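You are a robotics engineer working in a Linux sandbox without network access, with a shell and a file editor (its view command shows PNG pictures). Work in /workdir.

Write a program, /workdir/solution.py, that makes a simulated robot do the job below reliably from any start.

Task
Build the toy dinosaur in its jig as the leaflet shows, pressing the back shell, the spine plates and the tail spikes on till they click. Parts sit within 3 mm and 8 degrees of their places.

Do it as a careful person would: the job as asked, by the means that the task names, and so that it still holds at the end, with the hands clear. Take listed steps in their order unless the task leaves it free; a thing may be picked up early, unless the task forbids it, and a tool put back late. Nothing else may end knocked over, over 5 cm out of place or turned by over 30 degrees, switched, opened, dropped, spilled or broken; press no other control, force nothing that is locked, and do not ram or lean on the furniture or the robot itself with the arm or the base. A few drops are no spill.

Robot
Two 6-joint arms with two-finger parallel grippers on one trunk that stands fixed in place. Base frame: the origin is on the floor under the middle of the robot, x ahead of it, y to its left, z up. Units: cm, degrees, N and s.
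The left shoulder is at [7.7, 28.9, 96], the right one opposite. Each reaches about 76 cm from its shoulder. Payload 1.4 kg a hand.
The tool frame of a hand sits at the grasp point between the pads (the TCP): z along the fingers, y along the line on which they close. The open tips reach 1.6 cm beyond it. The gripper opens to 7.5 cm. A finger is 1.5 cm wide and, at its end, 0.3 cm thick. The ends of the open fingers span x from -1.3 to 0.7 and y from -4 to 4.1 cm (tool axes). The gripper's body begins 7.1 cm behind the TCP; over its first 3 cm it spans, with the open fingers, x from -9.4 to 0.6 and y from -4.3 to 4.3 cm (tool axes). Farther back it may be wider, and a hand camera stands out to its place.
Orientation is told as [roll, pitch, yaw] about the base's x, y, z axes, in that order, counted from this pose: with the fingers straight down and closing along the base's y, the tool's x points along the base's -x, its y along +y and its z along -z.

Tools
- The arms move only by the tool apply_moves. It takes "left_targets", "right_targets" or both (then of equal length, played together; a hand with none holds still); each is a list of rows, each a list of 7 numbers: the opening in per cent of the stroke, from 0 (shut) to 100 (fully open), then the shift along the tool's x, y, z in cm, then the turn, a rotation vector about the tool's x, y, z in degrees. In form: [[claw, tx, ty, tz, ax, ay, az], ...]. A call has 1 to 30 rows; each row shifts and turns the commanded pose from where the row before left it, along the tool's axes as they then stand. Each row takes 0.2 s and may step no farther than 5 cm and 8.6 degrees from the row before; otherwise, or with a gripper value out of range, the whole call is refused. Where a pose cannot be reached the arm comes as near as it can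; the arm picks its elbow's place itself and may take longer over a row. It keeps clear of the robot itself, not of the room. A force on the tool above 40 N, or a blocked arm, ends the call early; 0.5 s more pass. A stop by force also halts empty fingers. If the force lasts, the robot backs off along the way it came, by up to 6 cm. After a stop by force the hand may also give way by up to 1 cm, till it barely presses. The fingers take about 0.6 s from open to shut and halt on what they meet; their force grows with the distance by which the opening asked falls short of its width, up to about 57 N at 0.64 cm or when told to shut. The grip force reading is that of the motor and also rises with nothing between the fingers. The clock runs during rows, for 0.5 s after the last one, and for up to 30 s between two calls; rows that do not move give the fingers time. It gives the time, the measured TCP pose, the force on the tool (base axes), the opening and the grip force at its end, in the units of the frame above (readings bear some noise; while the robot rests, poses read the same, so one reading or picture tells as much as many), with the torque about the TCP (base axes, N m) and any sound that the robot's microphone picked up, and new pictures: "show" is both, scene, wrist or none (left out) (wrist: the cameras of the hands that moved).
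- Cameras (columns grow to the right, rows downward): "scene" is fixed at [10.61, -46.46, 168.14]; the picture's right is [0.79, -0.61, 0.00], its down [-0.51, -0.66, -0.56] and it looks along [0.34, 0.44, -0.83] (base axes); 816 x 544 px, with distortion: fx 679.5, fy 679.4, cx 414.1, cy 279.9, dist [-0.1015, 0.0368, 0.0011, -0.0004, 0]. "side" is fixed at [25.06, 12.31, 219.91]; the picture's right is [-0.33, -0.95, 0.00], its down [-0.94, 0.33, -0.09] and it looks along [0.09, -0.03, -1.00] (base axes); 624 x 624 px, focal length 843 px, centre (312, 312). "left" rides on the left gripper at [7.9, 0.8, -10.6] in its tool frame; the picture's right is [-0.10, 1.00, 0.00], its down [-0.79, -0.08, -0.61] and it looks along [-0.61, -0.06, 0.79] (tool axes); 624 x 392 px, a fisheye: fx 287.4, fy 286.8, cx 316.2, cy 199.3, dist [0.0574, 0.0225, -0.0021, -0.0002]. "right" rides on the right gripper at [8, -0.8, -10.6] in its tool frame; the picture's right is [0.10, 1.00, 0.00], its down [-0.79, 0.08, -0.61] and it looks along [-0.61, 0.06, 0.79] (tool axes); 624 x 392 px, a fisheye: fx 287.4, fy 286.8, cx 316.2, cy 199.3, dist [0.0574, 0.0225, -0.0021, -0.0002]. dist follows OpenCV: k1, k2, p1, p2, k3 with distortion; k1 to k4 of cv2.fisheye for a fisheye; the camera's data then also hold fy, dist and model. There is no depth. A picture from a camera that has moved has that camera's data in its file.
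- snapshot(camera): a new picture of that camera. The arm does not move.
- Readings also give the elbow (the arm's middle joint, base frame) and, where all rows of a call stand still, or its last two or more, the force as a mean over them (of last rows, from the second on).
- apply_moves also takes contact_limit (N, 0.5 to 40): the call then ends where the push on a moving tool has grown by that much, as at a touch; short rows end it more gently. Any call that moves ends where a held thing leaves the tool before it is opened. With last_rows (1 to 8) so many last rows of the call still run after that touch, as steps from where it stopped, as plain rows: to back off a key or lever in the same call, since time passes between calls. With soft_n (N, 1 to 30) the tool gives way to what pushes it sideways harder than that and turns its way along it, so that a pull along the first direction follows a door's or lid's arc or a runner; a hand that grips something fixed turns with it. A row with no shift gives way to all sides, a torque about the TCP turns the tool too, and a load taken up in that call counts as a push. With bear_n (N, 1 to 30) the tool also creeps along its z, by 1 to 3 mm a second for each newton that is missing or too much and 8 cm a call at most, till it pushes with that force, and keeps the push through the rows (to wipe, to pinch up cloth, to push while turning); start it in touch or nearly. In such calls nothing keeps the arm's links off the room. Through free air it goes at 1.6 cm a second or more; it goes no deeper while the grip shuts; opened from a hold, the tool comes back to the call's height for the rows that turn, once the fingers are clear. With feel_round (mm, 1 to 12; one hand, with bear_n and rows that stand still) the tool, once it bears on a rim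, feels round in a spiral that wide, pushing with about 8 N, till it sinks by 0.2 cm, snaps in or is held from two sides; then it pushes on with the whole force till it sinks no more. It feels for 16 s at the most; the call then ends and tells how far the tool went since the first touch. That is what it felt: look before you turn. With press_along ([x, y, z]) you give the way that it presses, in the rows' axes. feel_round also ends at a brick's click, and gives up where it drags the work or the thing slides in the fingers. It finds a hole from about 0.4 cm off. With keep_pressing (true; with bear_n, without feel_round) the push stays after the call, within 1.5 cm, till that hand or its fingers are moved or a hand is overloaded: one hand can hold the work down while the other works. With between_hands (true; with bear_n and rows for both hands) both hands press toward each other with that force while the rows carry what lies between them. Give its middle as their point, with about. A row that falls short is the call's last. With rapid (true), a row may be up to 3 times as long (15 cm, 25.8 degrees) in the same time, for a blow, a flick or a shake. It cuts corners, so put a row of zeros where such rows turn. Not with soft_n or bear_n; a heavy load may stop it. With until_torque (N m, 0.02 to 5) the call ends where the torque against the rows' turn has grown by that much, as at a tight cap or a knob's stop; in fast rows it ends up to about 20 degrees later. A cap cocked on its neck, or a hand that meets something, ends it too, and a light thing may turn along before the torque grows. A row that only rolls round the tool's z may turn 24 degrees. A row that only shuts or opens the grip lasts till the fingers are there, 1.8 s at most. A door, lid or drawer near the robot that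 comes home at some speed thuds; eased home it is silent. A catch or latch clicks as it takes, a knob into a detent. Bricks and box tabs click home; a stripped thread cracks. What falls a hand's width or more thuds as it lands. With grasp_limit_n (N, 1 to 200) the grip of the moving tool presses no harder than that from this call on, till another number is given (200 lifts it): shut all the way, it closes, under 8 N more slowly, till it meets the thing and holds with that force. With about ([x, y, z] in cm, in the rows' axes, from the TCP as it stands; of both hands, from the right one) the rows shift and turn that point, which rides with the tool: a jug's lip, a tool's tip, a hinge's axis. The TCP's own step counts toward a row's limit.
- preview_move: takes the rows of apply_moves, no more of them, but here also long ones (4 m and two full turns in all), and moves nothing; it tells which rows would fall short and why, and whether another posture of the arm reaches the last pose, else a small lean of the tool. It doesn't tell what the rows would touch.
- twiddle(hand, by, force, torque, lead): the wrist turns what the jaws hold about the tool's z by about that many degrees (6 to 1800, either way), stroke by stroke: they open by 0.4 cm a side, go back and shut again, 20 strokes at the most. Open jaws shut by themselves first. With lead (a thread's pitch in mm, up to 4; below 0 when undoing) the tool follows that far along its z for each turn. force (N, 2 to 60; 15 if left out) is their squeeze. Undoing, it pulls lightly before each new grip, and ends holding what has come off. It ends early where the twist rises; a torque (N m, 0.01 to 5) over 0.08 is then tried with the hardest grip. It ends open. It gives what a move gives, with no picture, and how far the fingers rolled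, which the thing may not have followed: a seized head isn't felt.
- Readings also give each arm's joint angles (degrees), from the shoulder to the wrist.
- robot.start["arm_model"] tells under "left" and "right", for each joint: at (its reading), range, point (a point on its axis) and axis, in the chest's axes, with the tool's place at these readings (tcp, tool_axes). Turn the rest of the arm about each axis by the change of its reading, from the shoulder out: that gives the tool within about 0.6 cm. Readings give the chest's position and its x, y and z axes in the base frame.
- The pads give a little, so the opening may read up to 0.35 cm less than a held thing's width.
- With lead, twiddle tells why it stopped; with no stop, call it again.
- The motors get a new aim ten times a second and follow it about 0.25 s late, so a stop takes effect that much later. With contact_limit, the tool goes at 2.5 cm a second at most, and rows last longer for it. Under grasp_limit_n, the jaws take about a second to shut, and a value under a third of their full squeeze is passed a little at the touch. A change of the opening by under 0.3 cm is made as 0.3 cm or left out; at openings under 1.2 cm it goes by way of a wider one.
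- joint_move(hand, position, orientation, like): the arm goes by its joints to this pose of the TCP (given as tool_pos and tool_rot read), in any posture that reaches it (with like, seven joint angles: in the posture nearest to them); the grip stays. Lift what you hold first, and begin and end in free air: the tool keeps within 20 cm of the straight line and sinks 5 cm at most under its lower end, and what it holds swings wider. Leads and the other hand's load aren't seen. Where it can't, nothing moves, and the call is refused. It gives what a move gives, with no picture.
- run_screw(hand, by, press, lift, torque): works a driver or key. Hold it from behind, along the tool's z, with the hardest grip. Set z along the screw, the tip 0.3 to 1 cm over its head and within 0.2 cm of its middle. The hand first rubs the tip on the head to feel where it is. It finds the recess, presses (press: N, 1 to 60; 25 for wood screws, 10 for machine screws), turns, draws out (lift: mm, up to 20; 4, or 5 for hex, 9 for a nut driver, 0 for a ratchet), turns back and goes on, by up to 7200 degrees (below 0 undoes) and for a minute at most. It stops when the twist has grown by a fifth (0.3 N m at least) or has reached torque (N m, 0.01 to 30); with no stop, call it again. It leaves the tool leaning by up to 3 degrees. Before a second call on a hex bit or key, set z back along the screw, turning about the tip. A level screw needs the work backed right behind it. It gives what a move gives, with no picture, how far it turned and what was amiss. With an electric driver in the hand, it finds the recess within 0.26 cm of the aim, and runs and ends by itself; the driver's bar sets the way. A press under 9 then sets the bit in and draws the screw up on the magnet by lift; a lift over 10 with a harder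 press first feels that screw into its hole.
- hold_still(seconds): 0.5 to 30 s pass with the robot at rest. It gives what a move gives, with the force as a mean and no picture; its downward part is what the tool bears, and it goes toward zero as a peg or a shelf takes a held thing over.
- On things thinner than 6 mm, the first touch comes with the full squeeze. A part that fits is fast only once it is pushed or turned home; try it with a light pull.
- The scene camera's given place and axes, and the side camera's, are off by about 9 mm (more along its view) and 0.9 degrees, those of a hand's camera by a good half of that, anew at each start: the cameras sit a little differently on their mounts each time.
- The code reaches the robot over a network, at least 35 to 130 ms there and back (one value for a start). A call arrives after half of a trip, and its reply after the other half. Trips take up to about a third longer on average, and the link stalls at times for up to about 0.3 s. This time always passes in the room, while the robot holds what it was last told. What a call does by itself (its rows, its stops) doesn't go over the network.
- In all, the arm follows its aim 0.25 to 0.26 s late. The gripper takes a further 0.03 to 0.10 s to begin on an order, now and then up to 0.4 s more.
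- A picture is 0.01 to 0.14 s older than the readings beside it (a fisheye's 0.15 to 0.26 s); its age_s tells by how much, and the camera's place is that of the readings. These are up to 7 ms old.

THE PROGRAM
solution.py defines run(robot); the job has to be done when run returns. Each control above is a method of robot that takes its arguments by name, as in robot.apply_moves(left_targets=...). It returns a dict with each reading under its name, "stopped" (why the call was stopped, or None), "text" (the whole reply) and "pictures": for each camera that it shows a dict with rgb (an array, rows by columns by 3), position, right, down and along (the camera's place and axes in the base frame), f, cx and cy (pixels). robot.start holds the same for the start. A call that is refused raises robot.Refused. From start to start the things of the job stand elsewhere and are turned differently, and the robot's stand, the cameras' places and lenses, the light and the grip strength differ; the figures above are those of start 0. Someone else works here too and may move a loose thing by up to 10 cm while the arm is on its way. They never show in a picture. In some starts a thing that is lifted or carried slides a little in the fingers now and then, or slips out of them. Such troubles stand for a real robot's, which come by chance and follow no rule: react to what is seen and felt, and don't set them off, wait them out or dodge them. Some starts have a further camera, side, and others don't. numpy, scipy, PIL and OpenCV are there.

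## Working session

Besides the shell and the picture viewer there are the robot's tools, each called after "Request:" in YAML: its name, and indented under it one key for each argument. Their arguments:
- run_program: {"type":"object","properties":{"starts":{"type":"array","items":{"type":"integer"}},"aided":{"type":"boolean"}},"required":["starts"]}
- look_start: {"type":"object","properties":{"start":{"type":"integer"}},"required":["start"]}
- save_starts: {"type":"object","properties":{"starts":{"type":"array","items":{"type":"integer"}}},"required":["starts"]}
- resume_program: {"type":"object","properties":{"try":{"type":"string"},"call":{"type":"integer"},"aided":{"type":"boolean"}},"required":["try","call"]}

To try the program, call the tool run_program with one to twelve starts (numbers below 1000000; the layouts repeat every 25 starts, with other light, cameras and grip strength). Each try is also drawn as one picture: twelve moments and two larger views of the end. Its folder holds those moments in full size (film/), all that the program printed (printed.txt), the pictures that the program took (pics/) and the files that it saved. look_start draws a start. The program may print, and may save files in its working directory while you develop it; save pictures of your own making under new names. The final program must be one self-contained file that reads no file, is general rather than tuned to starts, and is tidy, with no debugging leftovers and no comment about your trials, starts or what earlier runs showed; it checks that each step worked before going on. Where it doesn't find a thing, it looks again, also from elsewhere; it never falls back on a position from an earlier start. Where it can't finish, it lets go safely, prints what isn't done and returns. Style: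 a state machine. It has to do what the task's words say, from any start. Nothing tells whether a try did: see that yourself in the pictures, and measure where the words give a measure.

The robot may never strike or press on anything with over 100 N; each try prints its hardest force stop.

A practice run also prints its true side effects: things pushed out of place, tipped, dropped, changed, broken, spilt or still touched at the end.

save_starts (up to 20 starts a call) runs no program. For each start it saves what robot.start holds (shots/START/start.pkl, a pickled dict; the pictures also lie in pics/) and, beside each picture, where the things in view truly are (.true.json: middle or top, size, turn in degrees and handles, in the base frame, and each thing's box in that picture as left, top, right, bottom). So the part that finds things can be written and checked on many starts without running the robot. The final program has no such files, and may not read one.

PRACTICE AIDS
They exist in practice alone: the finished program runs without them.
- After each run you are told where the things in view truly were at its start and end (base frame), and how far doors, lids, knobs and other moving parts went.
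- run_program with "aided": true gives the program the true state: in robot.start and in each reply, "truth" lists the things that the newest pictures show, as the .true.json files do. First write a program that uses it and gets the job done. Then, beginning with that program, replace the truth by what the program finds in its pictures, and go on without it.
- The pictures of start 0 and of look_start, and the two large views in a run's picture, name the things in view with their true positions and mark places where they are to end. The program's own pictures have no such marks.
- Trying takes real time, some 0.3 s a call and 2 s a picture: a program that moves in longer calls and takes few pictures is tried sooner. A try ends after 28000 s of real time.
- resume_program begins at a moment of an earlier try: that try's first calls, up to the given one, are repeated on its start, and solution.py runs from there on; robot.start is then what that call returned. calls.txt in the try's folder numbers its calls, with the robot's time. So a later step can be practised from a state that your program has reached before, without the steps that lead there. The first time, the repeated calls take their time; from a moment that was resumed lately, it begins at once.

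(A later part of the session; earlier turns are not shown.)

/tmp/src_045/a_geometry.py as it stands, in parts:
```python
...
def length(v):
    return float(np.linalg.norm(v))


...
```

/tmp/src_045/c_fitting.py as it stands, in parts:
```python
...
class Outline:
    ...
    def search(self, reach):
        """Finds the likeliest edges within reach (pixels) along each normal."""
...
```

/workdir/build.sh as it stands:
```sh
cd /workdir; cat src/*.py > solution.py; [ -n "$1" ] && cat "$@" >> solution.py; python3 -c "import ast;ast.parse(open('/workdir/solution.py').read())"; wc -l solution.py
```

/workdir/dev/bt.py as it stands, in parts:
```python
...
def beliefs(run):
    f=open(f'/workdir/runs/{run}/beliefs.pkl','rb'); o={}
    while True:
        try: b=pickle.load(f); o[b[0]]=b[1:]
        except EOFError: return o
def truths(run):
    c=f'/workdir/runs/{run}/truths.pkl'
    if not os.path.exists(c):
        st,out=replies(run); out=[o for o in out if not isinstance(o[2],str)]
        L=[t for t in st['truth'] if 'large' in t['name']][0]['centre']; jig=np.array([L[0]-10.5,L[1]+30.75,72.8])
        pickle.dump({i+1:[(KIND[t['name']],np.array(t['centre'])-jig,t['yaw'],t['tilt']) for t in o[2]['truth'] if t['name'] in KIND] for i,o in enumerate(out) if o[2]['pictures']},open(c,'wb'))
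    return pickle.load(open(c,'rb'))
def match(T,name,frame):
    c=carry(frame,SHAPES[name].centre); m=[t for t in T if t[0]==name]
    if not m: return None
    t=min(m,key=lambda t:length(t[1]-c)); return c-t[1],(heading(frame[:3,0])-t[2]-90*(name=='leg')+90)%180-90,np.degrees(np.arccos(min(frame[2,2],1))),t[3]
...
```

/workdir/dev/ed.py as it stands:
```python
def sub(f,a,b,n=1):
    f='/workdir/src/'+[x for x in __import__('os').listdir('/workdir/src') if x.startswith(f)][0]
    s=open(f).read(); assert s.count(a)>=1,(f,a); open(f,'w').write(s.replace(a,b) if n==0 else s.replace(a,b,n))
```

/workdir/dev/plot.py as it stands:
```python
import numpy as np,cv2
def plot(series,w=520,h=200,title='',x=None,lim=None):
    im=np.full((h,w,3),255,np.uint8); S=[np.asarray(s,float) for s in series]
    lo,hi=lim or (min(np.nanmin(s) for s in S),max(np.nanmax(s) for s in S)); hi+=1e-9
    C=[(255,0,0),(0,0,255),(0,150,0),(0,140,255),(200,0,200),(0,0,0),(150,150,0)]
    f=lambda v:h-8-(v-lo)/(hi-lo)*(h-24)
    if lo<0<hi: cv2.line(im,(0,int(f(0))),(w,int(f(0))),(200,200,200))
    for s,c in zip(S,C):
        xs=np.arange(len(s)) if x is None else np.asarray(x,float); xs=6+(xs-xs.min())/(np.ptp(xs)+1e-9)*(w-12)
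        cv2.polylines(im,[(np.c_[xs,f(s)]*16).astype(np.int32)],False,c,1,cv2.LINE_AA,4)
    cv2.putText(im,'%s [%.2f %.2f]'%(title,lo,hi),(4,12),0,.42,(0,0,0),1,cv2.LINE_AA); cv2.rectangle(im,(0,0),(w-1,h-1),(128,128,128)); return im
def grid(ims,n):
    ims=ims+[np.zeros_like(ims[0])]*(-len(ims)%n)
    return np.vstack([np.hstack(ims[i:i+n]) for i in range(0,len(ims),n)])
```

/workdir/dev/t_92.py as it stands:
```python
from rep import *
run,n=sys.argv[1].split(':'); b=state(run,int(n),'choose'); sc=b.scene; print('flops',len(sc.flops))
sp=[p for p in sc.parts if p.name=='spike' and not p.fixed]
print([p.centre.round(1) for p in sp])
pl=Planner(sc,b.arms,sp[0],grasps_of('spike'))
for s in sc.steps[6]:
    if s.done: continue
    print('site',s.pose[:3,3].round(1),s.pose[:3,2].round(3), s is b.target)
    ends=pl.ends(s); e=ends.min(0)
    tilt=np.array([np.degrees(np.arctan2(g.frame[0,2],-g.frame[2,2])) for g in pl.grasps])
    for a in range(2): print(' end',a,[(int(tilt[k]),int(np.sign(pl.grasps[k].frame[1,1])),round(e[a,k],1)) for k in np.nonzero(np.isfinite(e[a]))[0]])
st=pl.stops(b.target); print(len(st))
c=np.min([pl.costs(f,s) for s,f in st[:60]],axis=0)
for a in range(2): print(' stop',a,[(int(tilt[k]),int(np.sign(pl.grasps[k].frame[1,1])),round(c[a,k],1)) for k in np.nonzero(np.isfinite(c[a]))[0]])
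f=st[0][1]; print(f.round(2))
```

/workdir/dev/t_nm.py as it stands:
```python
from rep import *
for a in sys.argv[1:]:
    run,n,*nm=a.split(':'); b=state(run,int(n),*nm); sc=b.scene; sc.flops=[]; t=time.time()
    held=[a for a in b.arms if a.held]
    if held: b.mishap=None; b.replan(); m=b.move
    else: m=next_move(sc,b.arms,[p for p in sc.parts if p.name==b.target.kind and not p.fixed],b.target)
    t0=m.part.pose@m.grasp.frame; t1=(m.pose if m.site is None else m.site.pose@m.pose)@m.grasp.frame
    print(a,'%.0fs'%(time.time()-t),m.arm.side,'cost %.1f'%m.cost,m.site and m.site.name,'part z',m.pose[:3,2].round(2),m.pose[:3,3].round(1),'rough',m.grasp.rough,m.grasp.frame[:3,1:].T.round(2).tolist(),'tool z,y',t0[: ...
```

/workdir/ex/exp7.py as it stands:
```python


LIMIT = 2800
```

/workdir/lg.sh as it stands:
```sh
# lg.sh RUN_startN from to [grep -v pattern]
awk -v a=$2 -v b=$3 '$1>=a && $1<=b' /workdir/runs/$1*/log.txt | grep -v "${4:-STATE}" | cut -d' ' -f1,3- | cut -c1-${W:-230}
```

```bash
cd /workdir/dev && grep -n "def roll" -A12 ../src/*.py | head -40; python3 - <<'EOF'
from ed import sub
sub('i', "(lean < 62)", "(lean < 67)")
EOF
cd .. && bash build.sh ex/zlog.py ex/exp7.py && cd dev && python3 t_92.py 045_start92:2235 | sed 's/np.float64//g' | cut -c1-900 | head -8; python3 t_nm.py 045_start92:2235:choose
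```

```text
../src/b1_models.py:212:def rolled(frame, angle):
../src/b1_models.py-213-    """The pose of a head or a tail after it has rolled about its stud."""
../src/b1_models.py-214-    return frame @ pose(1.05 * Z, rotation(X * angle)) @ pose(-1.05 * Z)
../src/b1_models.py-215-
../src/b1_models.py-216-
../src/b1_models.py-217-class Part(Body):
../src/b1_models.py-218-    """A piece of the toy. It lies loose, is held, or sits in a site."""
../src/b1_models.py-219-
../src/b1_models.py-220-    def __init__(self, kind, frame):
../src/b1_models.py-221-        self.site = None
../src/b1_models.py-222-        super().__init__(SHAPES[kind], frame, kind)
../src/b1_models.py-223-        self.paint = self.shape.paints[0]
../src/b1_models.py-224-        self.lies_flat = False
--
../src/b1_models.py:236:    def roll(self):
../src/b1_models.py-237-        """By how much a head or a tail has rolled in its place, if that can be told from none."""
../src/b1_models.py-238-        if self.site is None or self.name not in ("head", "tail"):
../src/b1_models.py-239-            return 0
../src/b1_models.py-240-        angle = rotation_vector(self.site.ideal[:3, :3].T @ self.pose[:3, :3])[0]
../src/b1_models.py-241-        return angle * (abs(angle) > 6)
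../src/b1_models.py-242-
../src/b1_models.py-243-    @property
../src/b1_models.py-244-    def pose(self):
../src/b1_models.py-245-        return self.own_pose if self.root is self else self.site.pose
../src/b1_models.py-246-
../src/b1_models.py-247-    @pose.setter
../src/b1_models.py-248-    def pose(self, frame):
--
../src/b2_leaflet.py:42:    def rolls(self):
../src/b2_leaflet.py-43-        """Whether a push at its side would roll the part that it is on."""
../src/b2_leaflet.py-44-        return self.host is not None and self.host.kind in ("head", "tail") and self.kind in PLATES
../src/b2_leaflet.py-45-
../src/b2_leaflet.py-46-    def takes(self, kind):
../src/b2_leaflet.py-47-        """Whether a part of this kind can be put here now. Any plate stands in any slot."""
../src/b2_leaflet.py-48-        fits = kind == self.kind or kind in PLATES and self.kind in (None, *PLATES)
../src/b2_leaflet.py-49-        return fits and self.part is None and (self.host is None or self.host.done)
../src/b2_leaflet.py-50-
../src/b2_leaflet.py-51-
../src/b2_leaflet.py-52-def make_steps():
../src/b2_leaflet.py-53-    """The leaflet's steps, each a list of sites that may be filled in any order."""
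2936 solution.py
flops 0
[array([-10. ,  -0.4,   0.6]), array([ 19.7, -35.4,  -0.2])]
site [ -0.7 -15.2   5.6] [-0.052  0.     0.999] True
 end 0 [(-45, 1, (15.0)), (-52, 1, (16.1)), (-59, 1, (18.6)), (59, 1, (10.4)), (52, 1, (9.3)), (45, 1, (8.3)), (37, 1, (7.4)), (30, 1, (5.1)), (22, 1, (7.3)), (-22, -1, (7.3)), (-29, -1, (5.1)), (-37, -1, (7.4)), (-45, -1, (8.3)), (-52, -1, (9.3)), (-59, -1, (10.4)), (59, -1, (18.6)), (52, -1, (16.1)), (45, -1, (15.0))]
 end 1 [(0, 1, (4.0)), (-7, 1, (4.1)), (-14, 1, (4.6)), (-22, 1, (5.0)), (-29, 1, (6.2)), (-37, 1, (7.4)), (-45, 1, (7.5)), (-52, 1, (7.6)), (-59, 1, (8.9)), (59, 1, (8.6)), (52, 1, (7.3)), (45, 1, (7.2)), (37, 1, (7.5)), (30, 1, (5.7)), (22, 1, (3.1)), (14, 1, (1.0)), (7, 1, (0.7)), (0, -1, (4.0)), (-7, -1, (0.7)), (-14, -1, (1.0)), (-22, -1, (3.1)), (-29, -1, (5.7)), (-37, -1, (7.5)), (-45, -1, (7.2)), (-52, -1, (7.3)), (-59, -1, (8.6)), (59, -1, (8.9)), (52, -1, (7.6)), (45, -1, (7.5)), (37, -1, (7.4)), (30, -1, (6.2)), (22, -1, (5.0)), (14, -1, (4.6)), (7, -1, (4.1))]
site [ -0.7 -17.6   5.6] [-0.052  0.     0.999] False
 end 0 [(59, 1, (10.7)), (52, 1, (9.3)), (45, 1, (8.4)), (37, 1, (7.9)), (30, 1, (7.3)), (-29, -1, (7.3)), (-37, -1, (7.9)), (-45, -1, (8.4)), (-52, -1, (9.3)), (-59, -1, (10.7))]
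 end 1 [(0, 1, (3.3)), (-7, 1, (4.9)), (-14, 1, (5.1)), (-22, 1, (5.3)), (-29, 1, (5.9)), (-37, 1, (6.8)), (-45, 1, (7.0)), (-52, 1, (7.5)), (-59, 1, (8.8)), (59, 1, (8.6)), (52, 1, (7.4)), (45, 1, (7.3)), (37, 1, (6.9)), (30, 1, (5.3)), (22, 1, (2.8)), (14, 1, (1.0)), (7, 1, (0.6)), (0, -1, (3.3)), (-7, -1, (0.6)), (-14, -1, (1.0)), (-22, -1, (2.8)), (-29, -1, (5.3)), (-37, -1, (6.9)), (-45, -1, (7.3)), (-52, -1, (7.4)), (-59, -1, (8.6)), (59, -1, (8.8)), (52, -1, (7.5)), (45, -1, (7.0)), (37, -1, (6.8)), (30, -1, (5.9)), (22, -1, (5.3)), (14, -1, (5.1)), (7, -1, (4.9))]
045_start92:2235:choose 4s right cost 11.4 tail spike part z [-0. -0.  1.] [0. 0. 0.] rough False [[0.0, -1.0, 0.0], [0.87, 0.0, -0.5], [-1.11, 0.0, 1.56]] tool z,y [ 0.36  0.34 -0.87] 0.0 -> [ 0.78 -0.43 -0.46] -0.03
```

```bash
cd /workdir && W=190 bash lg.sh 045_start96 1480 1830 | grep -v "look#" | cut -c1-190 | head -70
```

```text
1490 PLAN small plate on the head right cost 14.5 from [ 10.5 -40.8   1.8] to medium plate on the tail [0. 0. 0.]  [[1.0, 0.0, 0.0], [0.0, -0.5, -0.87], [0.0, 0.28, 2.37]]
1504   lower 11,-4,142 3,-3,94 -12,-3,48 -8,-3,23 -8,-3,16 -8,-1,-1 -7,0,51 6,5,24 4,5,20 -6,1,-11
1504   at grasp [-0.6 0.1 -1.1|-0.8 1.4 -0.0]
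1505   width 1.77 of 1.88 force 56.7
1506   grasp [-1.2 0.1 -1.0|0.8 -1.9 0.4] glimpse [-0.2 -0.0 0.3|0.3 -0.8 -0.3]
1512   held 0.67 [-0.2 -0.0 0.1|-1.1 -4.9 0.2] w 1.77
1516   EXAMINE 2 0.64 [-0.7 -0.0 -0.2|-0.1 -0.8 0.2] [0.63 0.64 0.65 0.63 0.63 0.65 0.66 0.36 0.21]
1534   enter 13,4,15 -4,-4,-1 > [0.7 0.4 -0.2|-0.1 -0.4 -0.0] -3 b-2 b-2 [0.7 0.4 -0.2|-0.1 -0.4 -0.0] 1.8
1536   seat [0.6 -0.0 0.6|-0.2 -0.4 0.0] axes [ 1.  0. -0.]
1543 PLAN small plate on the head left cost 3.1 from [-0.1 -8.6  7.4] to small plate on the head [0. 0. 0.]  [[0.0, 1.0, 0.0], [0.5, 0.0, -0.87], [-0.58, 0.0, 2.19]]
1560   lower 12,-4,123 -9,-1,64 -19,2,32 -2,-7,25 -1,-10,19 -6,-7,5 -3,2,-1 -2,3,51 4,2,26 8,2,12 12,-0,10 -19,9,-27
1560   at grasp [-1.9 0.9 -2.7|0.8 0.9 0.1]
1562   width 0.39 of 0.5 force 56.5
1563   grasp [-2.1 2.3 -1.6|-0.7 -0.8 0.4] glimpse [-0.0 0.0 -0.0|-0.0 -0.0 0.0]
1566   lifted? 0.78 0.41 [-0.1 4.6 13.3|3.0 -1.4 0.2]
1570   held 0.48 [1.5 -1.8 -3.7|1.3 -1.2 -1.7] w 0.39
1578   EXAMINE 2 0.59 [1.7 -0.1 -0.9|0.2 0.2 -0.3] [0.6  0.55 0.59 0.6  0.57 0.59 0.6  0.57 0.62]
1592   enter -4,-6,15 -18,2,-8 > [-0.3 -0.1 6.6|0.6 0.0 0.0] -39 HIGH
1597   held 0.55 [-1.2 -0.1 -0.6|0.6 -1.9 -0.5] w 0.39
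1605   EXAMINE 2 0.61 [0.3 -0.0 -0.1|0.2 0.2 -0.2] [0.6  0.61 0.62 0.6  0.61 0.62 0.6  0.61 0.62]
1621   enter -0,4,8 6,3,1 > [1.7 0.8 6.3|-0.2 -0.2 0.5] -39 HIGH
1634   EXAMINE 2 0.64 [0.1 -0.2 0.0|0.2 0.3 -0.3] [0.63 0.62 0.63 0.62 0.62 0.62 0.63 0.63 0.61]
1653   enter -8,-2,5 -8,-3,-7 > [-0.4 -0.4 5.9|0.3 0.2 0.4] -48 HIGH
1657   held 0.56 [-1.4 -0.2 -1.0|0.5 -2.4 -0.4] w 0.39
1665   EXAMINE 2 0.65 [0.2 0.1 -0.0|0.0 0.2 -0.2] [0.65 0.62 0.65 0.67 0.62 0.65 0.68 0.62 0.65]
1680   enter 5,-1,12 -11,1,-6 > [0.2 0.6 6.3|0.2 0.1 0.0] -44 HIGH
1685   held 0.54 [0.4 -0.3 -0.2|0.4 -1.0 -0.4] w 0.39
1701   enter -4,-0,5 -2,-1,4 > [-0.7 0.3 6.6|-0.0 -0.2 -0.2] -40 HIGH
1713   EXAMINE 2 0.64 [0.1 -0.0 -0.1|0.1 0.1 -0.2] [0.65 0.61 0.67 0.65 0.62 0.65 0.65 0.63 0.67]
1725   enter -9,-1,28 -12,-0,-5 > [-0.3 1.8 6.3|0.1 -0.0 0.1] -41 HIGH
1729   held 0.57 [-0.8 -0.3 -0.8|0.9 -1.8 -0.7] w 0.39
1737   EXAMINE 2 0.63 [-0.2 -0.1 0.1|0.1 0.1 -0.2] [0.63 0.61 0.61 0.64 0.61 0.6  0.65 0.64 0.6 ]
1752   enter -11,-1,20 -3,-3,2 > [0.8 -1.7 6.0|0.0 0.1 -0.0] -38 HIGH
1757   held 0.54 [0.2 -0.2 -0.1|0.4 -1.3 -0.4] w 0.39
1771   enter 2,7,20 -10,6,-3 > [0.9 0.9 6.4|0.0 0.3 0.0] -38 HIGH
1783   EXAMINE 2 0.64 [0.0 -0.1 0.2|0.2 0.2 -0.2] [0.64 0.62 0.61 0.63 0.62 0.6  0.64 0.63 0.61]
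1801   enter 3,-2,43 -29,0,-8 > [-4.0 0.2 3.1|0.1 0.8 0.0] -46 b28 b28 [-4.6 0.3 2.8|0.1 1.0 0.0] 4.3
1803   seat [-5.2 0.1 3.1|0.1 1.1 0.0] axes [-0. -1.  0.]
1805   lifted? 0.76 0.38 [1.0 4.3 13.2|-15.4 -0.7 1.8]
1805 MISHAP the small plate does not go in 
1811 REPLAN cost 11.8 to medium plate on the tail [ 0. -0.  0.]
1813   held 0.50 [0.4 -0.3 -0.3|0.1 -1.8 0.2] w 0.39
```

```bash
cd /workdir && W=210 bash lg.sh 045_start96 1566 1622 | cut -c1-210 | head -30; echo; W=170 bash lg.sh 045_start96 1830 2160 | grep -v "look#" | grep -E "PLAN|enter|seat|MISHAP|press|STRAI" | cut -c1-170 | head -40; cat dev/bt.py; cat dev/zoom.py | head -30
```

```text
1566  look#1566 0.72 [-0.3 -0.2 -1.4|-0.0 0.1 -0.0] | belly 0.59 [1.4 -0.1 -0.2|0.6 -1.2 -0.5] | tail 0.78 [0.1 -1.0 -0.0|0.5 -0.7 -0.4]
1566   lifted? 0.78 0.41 [-0.1 4.6 13.3|3.0 -1.4 0.2]
1570  look#1570 0.81 [-0.6 0.4 0.5|0.0 0.1 0.0] | head 0.78 [-0.8 -1.9 0.0|0.6 2.1 -0.7] | belly 0.64 [0.0 1.8 -0.3|0.5 0.7 0.3]
1570   held 0.48 [1.5 -1.8 -3.7|1.3 -1.2 -1.7] w 0.39
1574  look#1574 0.80 [1.4 0.4 -0.1|0.2 -0.1 -0.0]
1575  look#1575 0.86 [-0.0 0.1 -0.0|0.0 -0.0 -0.0]
1578   EXAMINE 2 0.59 [1.7 -0.1 -0.9|0.2 0.2 -0.3] [0.6  0.55 0.59 0.6  0.57 0.59 0.6  0.57 0.62]
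1585  look#1585 0.81 [-0.3 0.4 -0.1|0.1 0.0 -0.0] | head 0.72 [-0.2 0.2 0.1|-0.1 0.0 0.0] | belly 0.59 [-0.4 0.5 -0.0|-0.5 -0.7 -0.6]
1592   enter -4,-6,15 -18,2,-8 > [-0.3 -0.1 6.6|0.6 0.0 0.0] -39 HIGH
1597  look#1597 0.81 [-0.6 -0.4 -0.6|-0.0 0.1 -0.0] | head 0.79 [0.9 -0.5 -0.1|0.3 0.0 -0.2] | belly 0.64 [0.5 -0.6 0.0|0.4 0.4 0.5]
1597   held 0.55 [-1.2 -0.1 -0.6|0.6 -1.9 -0.5] w 0.39
1601  look#1601 0.79 [1.5 0.1 -0.1|0.2 -0.1 -0.1]
1602  look#1602 0.86 [-0.0 0.3 0.0|-0.0 0.0 0.0]
1605   EXAMINE 2 0.61 [0.3 -0.0 -0.1|0.2 0.2 -0.2] [0.6  0.61 0.62 0.6  0.61 0.62 0.6  0.61 0.62]
1613  look#1613 0.81 [-0.0 -0.1 0.5|0.1 -0.1 -0.0] | head 0.75 [-0.0 0.3 0.1|-0.5 -0.2 0.2] | belly 0.62 [-0.4 0.8 -0.0|0.1 -0.3 -0.5]
1621   enter -0,4,8 6,3,1 > [1.7 0.8 6.3|-0.2 -0.2 0.5] -39 HIGH

1832   enter -6,1,11 -10,6,-14 > [0.3 -0.3 5.4|-0.3 0.1 -0.0] -40 HIGH
1850   enter 6,-1,30 -16,9,-3 > [-1.9 2.0 6.0|0.3 0.5 -0.1] -38 HIGH
1869   enter -4,-8,-12 > [0.2 -0.8 5.0|0.1 0.0 -0.0] -39 HIGH
1888   enter 10,-9,20 -10,10,-7 > [0.8 1.1 5.8|0.2 0.4 0.2] -36 HIGH
1910   enter 2,-2,9 -3,-1,-4 > [-0.6 -0.1 5.1|-0.2 -0.1 -0.1] -38 HIGH
1933   enter 18,-6,8 -12,11,3 > [0.0 2.3 5.7|0.5 0.2 0.2] -45 HIGH
1961   enter 4,-1,14 -6,4,-16 > [-0.6 -0.5 5.4|0.2 -0.2 -0.1] -44 HIGH
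1988   enter -1,2,12 17,-8,0 > [2.9 0.5 -1.5|-0.5 -0.0 0.2] 0 b-15 b-15 [2.9 0.5 -1.5|-0.5 -0.0 0.2] 1.6
1990   seat [2.3 -0.6 -1.0|-0.4 -0.0 0.1] axes [-0. -1.  0.]
1997 PLAN small plate on the head left cost 5.5 from [-0.  -8.8  7.4] to small plate on the head [0. 0. 0.]  [[0.0, 1.0, 0.0], [0.38, 0.0, -0.92], [-0.47, 0.0, 2.19]]
2038   enter 13,0,27 -11,7,2 > [0.3 0.3 6.5|-0.1 0.6 0.1] -41 HIGH
2067   enter 8,-2,23 -20,7,-30 > [-0.3 -0.8 4.0|0.2 -0.1 -0.0] -44 b11 b11 [-1.9 -0.8 1.1|0.3 0.6 -0.3] 1.9
2069   seat [3.1 -2.8 6.7|0.3 0.3 -2.0] axes [-0.  1.  0.]
2097   enter 8,1,10 -2,6,-5 > [1.5 -0.1 0.5|-0.1 -0.2 0.1] -46 b5 b5 [1.5 -0.1 0.5|-0.1 -0.2 0.1] 5.2
2099   seat [2.7 -2.7 2.5|-0.0 -0.2 -1.8] axes [-0.  1.  0.]
2125   enter -7,6,6 15,-1,1 > [1.4 -0.8 0.6|0.3 -0.3 -0.1] -53 b6 b6 [1.4 -0.8 0.6|0.3 -0.3 -0.1] 6.9
2127   seat [0.4 0.6 1.5|0.3 -0.1 -0.2] axes [-0.  1.  0.]
2131   press 20 [-0.6 -2.0 -5.4|-0.5 0.2 0.1] [-1.3, 0.1, 16.7] ['snap']
2142 PLAN medium plate on the tail right cost 12.1 from [ 10.5 -35.8   2.1] to rack [0. 0. 0.]  [[1.0, 0.0, 0.0], [0.0, -0.5, -0.87], [0.0, 0.28, 2.63]]
# bt.py RUN_startN from to : belief vs truth at each 'seat' (or all looks with 'all'); errors = belief - truth in mm, world axes
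from rep import *
import re
KIND={'back shell':'back','belly shell':'belly','dinosaur leg':'leg','dinosaur head':'head','dinosaur tail':'tail','small spine plate':'small plate','medium spine plate':'medium plate','large spine plate':'large plate','tail spike':'spike'}
def beliefs(run):
    f=open(f'/workdir/runs/{run}/beliefs.pkl','rb'); o={}
    while True:
        try: b=pickle.load(f); o[b[0]]=b[1:]
        except EOFError: return o
def truths(run):
    c=f'/workdir/runs/{run}/truths.pkl'
    if not os.path.exists(c):
        st,out=replies(run); out=[o for o in out if not isinstance(o[2],str)]
        L=[t for t in st['truth'] if 'large' in t['name']][0]['centre']; jig=np.array([L[0]-10.5,L[1]+30.75,72.8])
        pickle.dump({i+1:[(KIND[t['name']],np.array(t['centre'])-jig,t['yaw'],t['tilt']) for t in o[2]['truth'] if t['name'] in KIND] for i,o in enumerate(out) if o[2]['pictures']},open(c,'wb'))
    return pickle.load(open(c,'rb'))
def match(T,name,frame):
    c=carry(frame,SHAPES[name].centre); m=[t for t in T if t[0]==name]
    if not m: return None
    t=min(m,key=lambda t:length(t[1]-c)); return c-t[1],(heading(frame[:3,0])-t[2]-90*(name=='leg')+90)%180-90,np.degrees(np.arccos(min(frame[2,2],1))),t[3]
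def fmt(m): return 'none' if m is None else '(%4.1f %4.1f %4.1f y%2.0f t%.0f/%d)'%(*(10*m[0]),*m[1:])
if __name__=='__main__':
    run=sys.argv[1]; a,b=int(sys.argv[2]),int(sys.argv[3]); B,T=beliefs(run),truths(run); host=None
    for l in open(f'/workdir/runs/{run}/log.txt'):
        w=l.split()
        if not w[0].isdigit(): continue
        n=int(w[0])
        if w[2] in('PLAN','REPLAN'):
            to=l.split(' to ')[1]; host=(re.search(r'on the (\w+)',to) or [0,'tail' if 'spike' in to else 'belly'])[1]
            if a<=n<=b: print(n,' '.join(w[2:8]),'->',to[:25],l[l.find('[['):].strip()[:60])
        if not a<=n<=b or n not in B: continue
        if w[2]=='seat' or len(sys.argv)>4 and w[2].startswith('look#'):
            side,tool,parts=B[n]; held=[p for p in parts if p[2]]; h=[p for p in parts if p[0]==host]
            print(n,side[0],*(['held',fmt(match(T[n],*held[0][:2]))] if held else []),host,fmt(match(T[n],*h[0][:2])) if h else '',' '.join(w[2:])[:45] if w[2]=='seat' else '')
# zoom.py RUN offset x,y,z half n1 n2 ... : crops round a world point
from rep import *
from plot import grid
run,off=sys.argv[1],int(sys.argv[2]); P=np.array(list(map(float,sys.argv[3].split(',')))); half=float(sys.argv[4]); st,out=replies(run); ims=[]
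for n in sys.argv[5:]:
    b=state(run,int(n)+3); arm,v=view_at(b,out,int(n)-off); c=v.project(P); h=half/length(P-v.eye)*290; s=180/h
    im=picture(out,int(n)-off)['rgb'][:,:,::-1]; im=(255*(im/255)**.75).astype(np.uint8)
    im=cv2.warpAffine(im,np.c_[np.eye(2)*s,180-c*s],(360,360),flags=cv2.INTER_CUBIC)
    d=unit(P-v.eye); cv2.putText(im,'%s el%.0f az%.0f d%.0f'%(n,-np.degrees(np.arcsin(d[2])),heading(d),length(P-v.eye)),(4,16),0,.55,(0,0,255),2); ims.append(im)
cv2.imwrite('/workdir/v/a.png',grid(ims,4))
```

```bash
cd /workdir && cat src/b2_leaflet.py; sed -n 150,256p src/b1_models.py
```

```text
# ---------------------------------------------------------------- what the leaflet shows

# Per kind of part, how it goes home: the point of it that has to be steered, the height over its seat at which
# it is clear of everything there, by how much it stands off along its own x below that, the heights at which
# it meets a rim, and the height and the sideways miss under which it has surely gone in.
Entry = collections.namedtuple("Entry", "key clear aside gates inside leeway", defaults=[0.45])
ENTRIES = {"belly": Entry((0, 0, -2), 1.5, 0, (0.6,), 0.4),
           "leg": Entry((-0.3, 0, 4.35), 4.9, 0.6, (1.15,), 0.55),
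           "head": Entry((-0.3, 0, 1.05), 1.7, 0.5, (1.4,), 0.6),
           "tail": Entry((-0.3, 0, 1.05), 1.7, 0.5, (1.4,), 0.6),
           "back": Entry((0, 0, -0.6), 2.0, 0, (0.95, 0.62), 0.42),
           "spike": Entry((0, 0, -0.63), 0.63, 0, (0.65,), 0.33, 0.35),
           **{kind: Entry((0, 0, -0.7), 0.7, 0, (0.72,), 0.36, 0.35) for kind in PLATES}}
# Per kind of part, by how much it may be shifted and turned as it sits in its place, along and about the jig's axes.
PLAY = {"belly": ([0.08, 0.15, 0.01], [0.4, 1, 1]), "back": ([0.1, 0.17, 0.08], [0.7, 1.5, 1]),
        "leg": ([0.15, 0.18, 0.02], [2, 1.5, 2.5]), "head": ([0.15, 0.18, 0.02], [0.7, 4, 2.5]),
        "tail": ([0.15, 0.18, 0.02], [0.7, 4, 2.5]), **{kind: ([0.12, 0.12, 0.05], 2.5) for kind in ("spike", *PLATES)}}


class Site:
    """A place for a part: on the bench, or on the part that sits in another site."""

    def __init__(self, name, kind, host, position, yaw=0, snaps=False):
        self.name, self.kind, self.host, self.snaps = name, kind, host, snaps
        self.local = pose(position, rotation(Z * yaw))
        self.part, self.done = None, False

    @property
    def pose(self):
        if self.host is None:
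            return self.local
        return (self.host.pose if self.host.part is None else self.host.part.pose) @ self.local

    @property
    def ideal(self):
        """The pose that it has if every part under it sits just where it should."""
        return self.local if self.host is None else self.host.ideal @ self.local

    @property
    def rolls(self):
        """Whether a push at its side would roll the part that it is on."""
        return self.host is not None and self.host.kind in ("head", "tail") and self.kind in PLATES

    def takes(self, kind):
        """Whether a part of this kind can be put here now. Any plate stands in any slot."""
        fits = kind == self.kind or kind in PLATES and self.kind in (None, *PLATES)
        return fits and self.part is None and (self.host is None or self.host.done)


def make_steps():
    """The leaflet's steps, each a list of sites that may be filled in any order."""
    small, medium, large = PLATES
    belly = Site("belly shell", "belly", None, (0, 0, 5.87), 90)
    legs = [Site("leg", "leg", belly, (x, 2.75 * side, -4.87), 90 * side) for x in (3.2, -3.2) for side in (1, -1)]
    head = Site("head", "head", belly, (6.85, 0, -1.67))
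    tail = Site("tail", "tail", belly, (-6.85, 0, -1.67), 180)
    back = Site("back shell", "back", belly, (0, 0, 0), snaps=True)
    ridge = [Site(kind + " on the back", kind, back, (x, 0, z), snaps=True)
             for (x, z), kind in zip(BACK_SLOTS, (small, medium, large, medium, small))]
    ends = [Site(f"{kind} on the {host.name}", kind, host, (x, 0, z), snaps=True)
            for (x, z), kind, host in zip([NECK_SLOT, *TAIL_SLOTS], (small, medium, small), (head, tail, tail))]
    spikes = [Site("tail spike", "spike", tail, hole, snaps=True) for hole in CLUB_HOLES]
    return [[belly], legs, [head, tail], [back], ridge, ends, spikes]


def make_rack_slots():
    return [Site("rack", None, None, (x, -25.76 - 5 * k, 1.2), 90) for x in (5, 10.5) for k in range(4)]
    """The origin lies under the face that carries the stud; x points to the club."""
    rings = [section(*s, 20) for s in (
        (0, 1.185, 0, 2.59, 2.85), (3.23, 1.005, 0.03, 2.14, 2.85), (6.21, 0.825, 0.04, 1.57, 2.85),
        (7.27, 1.595, 0, 1.45, 4.8), (11.22, 1.595, 0, 1.47, 4.8), (12.07, 0.7, 0.37, 1.13, 4.8),
        (12.19, 0.25, 0.51, 0.93, 4.8))]
    return Shape([(np.vstack(rings[a:b]), GREEN) for a, b in ((0, 3), (2, 4), (3, 7))]
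                 + stud(1.05, 0.45, 0.52, 0.775, 0.2) + [boss(*s, GREEN) for s in TAIL_SLOTS],
                 [slot(*s) for s in TAIL_SLOTS] + [(circle(hole, 0.225), Z) for hole in CLUB_HOLES])


def make_plate(half_width, height, paint):
    """The origin is the middle of the shoulder over the tab; x runs along the plate."""
    edge = [(0.7, 0.15, 0), (half_width, 0.15, 0.466 * height), (0.16, 0.15, height)]
    face = [(0.64, 0.25, 0.06), (half_width - 0.08, 0.25, 0.466 * height), (0.11, 0.25, height - 0.08)]
    return Shape([(np.vstack(mirrored(edge + face)), paint), (box(-0.4, 0.4, -0.15, 0.15, -0.7, 0.1), paint)])


def make_spike():
    """The origin is the middle of the shoulder over the pin."""
    body = np.vstack([level(z, r, r) for z, r in ((0, 0.6), (0.9, 0.6), (2.58, 0.15))])
    return Shape([(body, CREAM), (np.vstack([level(z, 0.2, 0.2, 2, 8) for z in (0.1, -0.63)]), CREAM)])


TABLE_Z = -0.8
MAT_EDGES = (-17.46, 15.42, -47.21, 38.73)
TABLE_EDGES = (-21, 45, -66, 54)
WALL = Body(Shape([(box(-70, 70, -80, -66, -5, 80), WHITE)]), np.eye(4), "wall")
TRAY = Body(Shape([(box(5.5, 50, 46.5, 110, 30, 48), DARK)]), np.eye(4), "tray")
BEAM = Shape([(box(-16.3, 16.3, -44, 44, 76.8, 85.6), DARK)])  # the robot's own, in its base frame
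PEG = (1.3, 1.6)
BACK_SLOTS = [(4.8, 3.12), (2.4, 3.52), (0, 3.62), (-2.4, 3.52), (-4.8, 3.12)]
NECK_SLOT = (1.71, 2.68)
TAIL_SLOTS = [(1.61, 2.6), (4.3, 2.14)]
CLUB_HOLES = [(x, y, 1.41) for y in (0.9, -0.9) for x in (8.11, 10.51)]
SHAPES = {"belly": make_belly(), "back": make_back(), "leg": make_leg(), "head": make_head(),
          "tail": make_tail(), "spike": make_spike(), "small plate": make_plate(0.94, 1.89, YELLOW),
          "medium plate": make_plate(1.05, 2.45, ORANGE), "large plate": make_plate(1.1, 2.96, RED)}
COUNTS = {"belly": 1, "back": 1, "leg": 4, "head": 1, "tail": 1, "spike": 4,
          "small plate": 4, "medium plate": 3, "large plate": 1}
PLATES = [kind for kind in SHAPES if "plate" in kind]
# The directions, in a part's own axes, that can point down while it lies loose.
RESTS = {"belly": [-Z, Z], "back": [-Z, (0, 0.74, 0.67), (0, -0.74, 0.67)],
         "leg": [-Z, (1, 0, 0.04), (-0.45, 0.89, -0.03), (-0.45, -0.89, -0.03), (0, 1, -0.03), (0, -1, -0.03),
                 (-0.98, 0, -0.2)],
         "head": [-Z, (0.03, 1, 0), (0.03, -1, 0), (0.19, 0, 0.98)],
         "tail": [-Z, (-0.05, 1, 0), (-0.05, -1, 0), (0.13, 0, 0.99)],
         "spike": [X, (0.966, 0, 0.258)], **{kind: [Y] for kind in PLATES}}


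def twins(kind):
    """The turns of a part about its own z that leave it looking the same."""
    step = 15 if kind == "spike" else 360 if kind in ("leg", "head", "tail") else 180
    return [turned(Z * angle) for angle in range(0, 360, step)]


def mismatch(kind, frame, other):
    """By how many cm and degrees two poses of a part differ."""
    turn = min(length(twist_between(frame @ twin, other)[3:]) for twin in twins(kind))
    return (length(twist_between(frame, other, SHAPES[kind].centre)[:3]),
            angle_between(frame[:3, 2], other[:3, 2]) if kind == "spike" else turn)


def rolled(frame, angle):
    """The pose of a head or a tail after it has rolled about its stud."""
    return frame @ pose(1.05 * Z, rotation(X * angle)) @ pose(-1.05 * Z)


class Part(Body):
    """A piece of the toy. It lies loose, is held, or sits in a site."""

    def __init__(self, kind, frame):
        self.site = None
        super().__init__(SHAPES[kind], frame, kind)
        self.paint = self.shape.paints[0]
        self.lies_flat = False
        self.quality = self.contour = 0.0  # how well it was last seen, and how many pixels of its outline

    @property
    def fixed(self):
        return self.site is not None and self.site.done

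    @property
    def root(self):
        return self.site.host.part.root if self.fixed and self.site.snaps else self

    @property
    def roll(self):
        """By how much a head or a tail has rolled in its place, if that can be told from none."""
        if self.site is None or self.name not in ("head", "tail"):
            return 0
        angle = rotation_vector(self.site.ideal[:3, :3].T @ self.pose[:3, :3])[0]
        return angle * (abs(angle) > 6)

    @property
    def pose(self):
        return self.own_pose if self.root is self else self.site.pose

    @pose.setter
    def pose(self, frame):
        self.own_pose = frame

    def move_to(self, frame, site=None, home=False):
        if self.site is not None:
            self.site.part, self.site.done = None, False
        self.pose, self.site, self.lies_flat = frame, site, False
        if site is not None:
            site.part, site.done = self, home
```

```bash
cd /workdir/dev && python3 bt.py 045_start96 1490 2135 all | cut -c1-150 | awk 'NR<14 || NR%3==0' | head -50
```

```text
1490 r back ( 0.1  1.4 -0.1 y 0 t1/0) 
1490 PLAN small plate on the head -> medium plate on the tail  [[1.0, 0.0, 0.0], [0.0, -0.5, -0.87], [0.0, 0.28, 2.37]]
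1493 r tail (-0.5  1.0 -0.1 y-0 t0/0) 
1501 r tail (-0.5  1.0 -0.1 y-0 t0/0) 
1506 r tail (-0.5  1.0 -0.1 y-0 t0/0) 
1512 r held (-0.6  0.6 -0.9 y-1 t0/2) tail (-0.4 -0.3  0.1 y 1 t1/0) 
1514 l tail (-0.4 -0.3  0.1 y 1 t1/0) 
1515 r held (-0.6 -0.4 -0.7 y-1 t0/2) tail (-0.4 -0.3  0.1 y 1 t1/0) 
1522 r held ( 0.0 -0.5 -0.5 y-1 t0/2) tail (-0.7 -0.4  0.1 y 1 t0/0) 
1536 r held (-0.6  0.3  0.1 y-2 t0/1) tail (-0.7 -0.3  0.1 y 1 t0/0) 
1536 r held (-0.6  0.3  0.1 y-2 t0/1) tail (-0.7 -0.3  0.1 y 1 t0/0) seat [0.6 -0.0 0.6|-0.2 -0.4 0.0] axes [ 1. 0
1543 r tail (-0.3 -0.3  0.2 y 0 t0/0) 
1543 PLAN small plate on the head -> small plate on the head [ [[0.0, 1.0, 0.0], [0.5, 0.0, -0.87], [-0.58, 0.0, 2.19]]
1556 l head ( 0.6  1.9 -0.6 y 1 t2/0) 
1570 l held ( 2.6 -0.1 -1.7 y-0 t0/1) head (-0.2 -0.1 -0.6 y 0 t1/0) 
1585 l held ( 2.2  0.8 -0.6 y 0 t0/1) head (-0.3  0.1 -0.5 y 0 t0/0) 
1602 l held ( 1.9  1.4 -0.7 y 0 t0/1) head (-0.5 -0.3 -0.6 y 0 t1/0) 
1630 r head (-0.4  0.5 -0.6 y 0 t1/0) 
1657 l held ( 2.6  2.4 -0.8 y 1 t1/0) head (-0.1  0.5 -0.5 y 0 t1/0) 
1672 l held ( 2.2  1.5 -0.9 y 0 t0/1) head (-0.1  0.6 -0.5 y 0 t0/0) 
1705 l held ( 3.0  1.5 -0.3 y 1 t0/1) head (-0.4  0.4 -0.6 y 0 t2/2) 
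1719 l held ( 2.5  1.7 -0.9 y 0 t0/1) head (-0.4  0.7 -0.5 y 0 t2/2) 
1734 l held ( 2.1  1.7 -0.4 y 1 t0/0) head ( 0.2  0.5 -0.6 y 0 t1/0) 
1764 l held ( 1.8  1.5 -1.9 y 0 t0/0) head ( 0.1  0.6 -0.5 y 0 t0/0) 
1780 l held ( 1.7  2.2 -0.6 y 0 t0/1) head ( 0.1  0.4 -0.6 y 0 t1/0) 
1803 l held ( 2.2  1.3 -0.8 y 0 t1/1) head ( 0.2  0.8 -0.4 y 0 t1/1) seat [-5.2 0.1 3.1|0.1 1.1 0.0] axes [-0. -1.
1813 l held ( 2.9  1.5 -0.3 y 0 t0/1) tail ( 0.0 -0.1  0.0 y-1 t1/0) 
1842 l held ( 2.0  0.5 -1.8 y 0 t0/0) tail ( 0.3 -0.2  0.1 y-1 t1/0) 
1857 l held ( 2.3  1.0 -1.4 y 1 t1/1) tail ( 0.2 -0.2  0.1 y-1 t1/0) 
1882 l held ( 2.3  1.4 -2.0 y 0 t0/0) tail ( 0.2  0.1  0.1 y-1 t2/0) 
1914 l held ( 1.7  0.4 -1.0 y-0 t0/1) tail (-0.5 -0.4  0.1 y-0 t0/0) 
1923 l held ( 2.2  1.4 -1.4 y 1 t0/1) tail (-0.5  0.4  0.4 y-0 t2/0) 
1964 l held ( 2.9  0.2 -0.3 y 1 t0/0) tail (-0.4 -0.4  0.1 y-0 t1/0) 
1990 l held ( 1.8  0.5 -0.8 y-0 t0/1) tail ( 0.0  0.3  0.1 y-0 t1/0) 
1997 PLAN small plate on the head -> small plate on the head [ [[0.0, 1.0, 0.0], [0.38, 0.0, -0.92], [-0.47, 0.0, 2.19]]
2016 l head ( 0.2  0.6 -0.5 y 0 t0/0) 
2029 l held ( 0.7  1.6  0.1 y-2 t0/1) head ( 0.3  3.5 -0.6 y-0 t9/0) 
2047 l held ( 0.6  1.1 -0.6 y-2 t1/2) head ( 0.1  1.2 -0.6 y-0 t2/0) 
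2069 l held (-0.4  1.6 -0.5 y-2 t1/1) head (-0.1  3.5 -0.6 y 1 t9/0) seat [3.1 -2.8 6.7|0.3 0.3 -2.0] axes [-0. 1.
2077 l held ( 0.0  0.7  0.1 y-2 t1/0) head (-0.4  1.9 -0.6 y-0 t1/0) 
2099 l held (-0.6  0.9 -0.6 y-2 t0/1) head ( 0.4  4.3 -0.6 y 1 t11/0) seat [2.7 -2.7 2.5|-0.0 -0.2 -1.8] axes [-0. 
2109 l held ( 0.2  1.3 -1.3 y-2 t1/0) head ( 0.1  3.1 -0.6 y-1 t1/0) Traceback (most recent call last):
  File "/workdir/dev/bt.py", line 26, in <module>
    if not w[0].isdigit(): continue
           ~^^^
IndexError: list index out of range
```

```bash
cd /workdir/dev && cat > t_gy.py <<'EOF'
from bt import *
import glob,collections
rows=collections.defaultdict(list)
for d in sorted(glob.glob('/workdir/runs/04[345]_start*')):
    run=os.path.basename(d)
    try: B,T=beliefs(run),truths(run)
    except Exception as e: continue
    g=None
    for l in open(d+'/log.txt'):
        w=l.split()
        if not w or not w[0].isdigit() or len(w)<3: continue
        n=int(w[0])
        if w[2]=='grasp' and 'glimpse' in l:
            v=re.search(r'grasp \[(.*?)\|(.*?)\]',l); g=list(map(float,v[1].split()+v[2].split())); site=bool(B[n] and False)
            side,tool,parts=B[n]
        elif w[2]=='held' and g is not None and n in B and n in T:
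            side,tool,parts=B[n]; held=[p for p in parts if p[2]]
            if held:
                m=match(T[n],*held[0][:2])
                if m is not None and length(m[0])<1.5:
                    rows[held[0][0] if 'plate' not in held[0][0] else 'plate'].append((g[1],10*m[0]@tool[:3,1],run[-2:],n))
            g=None
for k,r in rows.items():
    a=np.array([x[:2] for x in r]); print(k,len(r),'rms gy %.2f err %.2f  err-gy %.2f'%(a[:,0].std(),np.sqrt((a[:,1]**2).mean()),np.sqrt(((a[:,1]-a[:,0])**2).mean())),'mean gy %.2f'%a[:,0].mean(),'slope %.2f'%np.polyfit(a[:,0],a[:,1],1)[0],[(x[0],round(float(x[1]),1),x[2],x[3]) for x in sorted(r,key=lambda x:-abs(x[0]))[:6]])
EOF
python3 t_gy.py
```

```text
belly 24 rms gy 0.07 err 1.32  err-gy 1.29 mean gy 0.01 slope 7.65 [(0.2, 2.7, '77', 87), (-0.2, -1.8, '86', 76), (0.1, 0.6, '74', 73), (0.1, -0.1, '89', 74), (-0.1, 1.6, '92', 74), (0.1, 2.1, '95', 76)]
leg 131 rms gy 0.27 err 0.85  err-gy 0.84 mean gy 0.03 slope 0.54 [(-1.3, 0.7, '75', 433), (-1.1, -1.5, '83', 398), (0.5, 1.5, '73', 148), (0.5, -0.3, '79', 291), (-0.5, 0.2, '79', 351), (0.5, 1.8, '80', 293)]
head 36 rms gy 0.27 err 0.82  err-gy 0.68 mean gy -0.00 slope 1.97 [(-1.3, -2.8, '81', 371), (0.4, 0.8, '82', 394), (0.3, 0.7, '76', 424), (-0.3, 0.2, '84', 417), (-0.3, -0.2, '85', 562), (-0.3, -0.3, '88', 505)]
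tail 25 rms gy 0.30 err 0.70  err-gy 0.75 mean gy 0.02 slope -0.00 [(0.8, -0.4, '79', 662), (0.6, 0.5, '90', 501), (-0.5, -0.1, '91', 476), (-0.4, -1.4, '73', 564), (-0.4, -0.5, '88', 558), (0.4, -0.1, '94', 545)]
back 33 rms gy 0.28 err 0.86  err-gy 0.79 mean gy 0.11 slope 0.97 [(-0.8, -2.7, '77', 656), (-0.7, 0.5, '90', 610), (0.5, 0.3, '77', 709), (0.5, 0.4, '84', 599), (0.4, -0.1, '79', 730), (0.4, 0.1, '88', 662)]
plate 244 rms gy 0.34 err 0.79  err-gy 0.69 mean gy -0.04 slope 1.12 [(2.3, 2.6, '96', 1570), (1.8, 2.1, '82', 1420), (1.8, 1.8, '92', 1636), (1.7, 2.0, '90', 1201), (1.6, 2.3, '73', 1212), (-1.3, -1.3, '83', 1676)]
```

```bash
cd /workdir && for s in 85 86 88 93 95; do echo == $s; grep -nE "MISHAP|  ! |SHOVE" runs/045_start$s/log.txt | grep -v "snap" | cut -c1-260 | awk '!seen[substr($0,index($0," ")+5,70)]++' | head -12; done
```

```text
== 85
213:625 726s   ! apply_moves None None 
214:625 726s MISHAP the arm found no way 
538:1637 2015s MISHAP the fingers missed the spike 
550:1652 2056s MISHAP the spike is not where it should be 
577:1698 2132s SHOVE spike right cost 0.4 [0. 3. 0.] [[-1.0, -0.0, -0.0], [0.0, -0.0, -1.0], [2.63, -36.74, 1.76]]
598:1747 2239s   ! apply_moves stopped in row 1 (right hand): the held thing left the tool; the commanded pose is now the measured one None 
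599:1747 2239s MISHAP the spike slipped out 
631:1817 2372s MISHAP the spike lies otherwise than it seemed 
== 86
216:631 810s   ! apply_moves None None 
217:631 810s MISHAP the arm found no way 
356:1132 1406s   ! apply_moves None None 
357:1132 1406s MISHAP the arm found no way 
== 88
41:80 152s MISHAP the belly has slid in the fingers 
365:1115 1407s   ! apply_moves stopped in row 1 (right hand): the force on the tool passed its limit at 40 N (the readings are from after the stop); the commanded pose is now the measured one None 
366:1115 1407s MISHAP stopped in row 1 (right hand): the force on the tool passed its limit at 40 N (the readings are from after the stop); the commanded pose is now the measured one 
== 93
292:877 1048s   ! apply_moves None None 
293:877 1048s MISHAP the arm found no way 
408:1234 1528s MISHAP the spike lies otherwise than it seemed 
== 95
503:1515 1849s   ! apply_moves stopped in row 1 (right hand): the held thing left the tool; the commanded pose is now the measured one None 
504:1515 1849s MISHAP stopped in row 1 (right hand): the held thing left the tool; the commanded pose is now the measured one 
510:1525 1882s MISHAP the spike is not where it should be 
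517:1530 1887s SHOVE spike left cost inf [3. 0. 0.] [[0.0, 1.0, -0.0], [0.64, 0.0, -0.77], [-20.2, -15.32, 1.54]]
```

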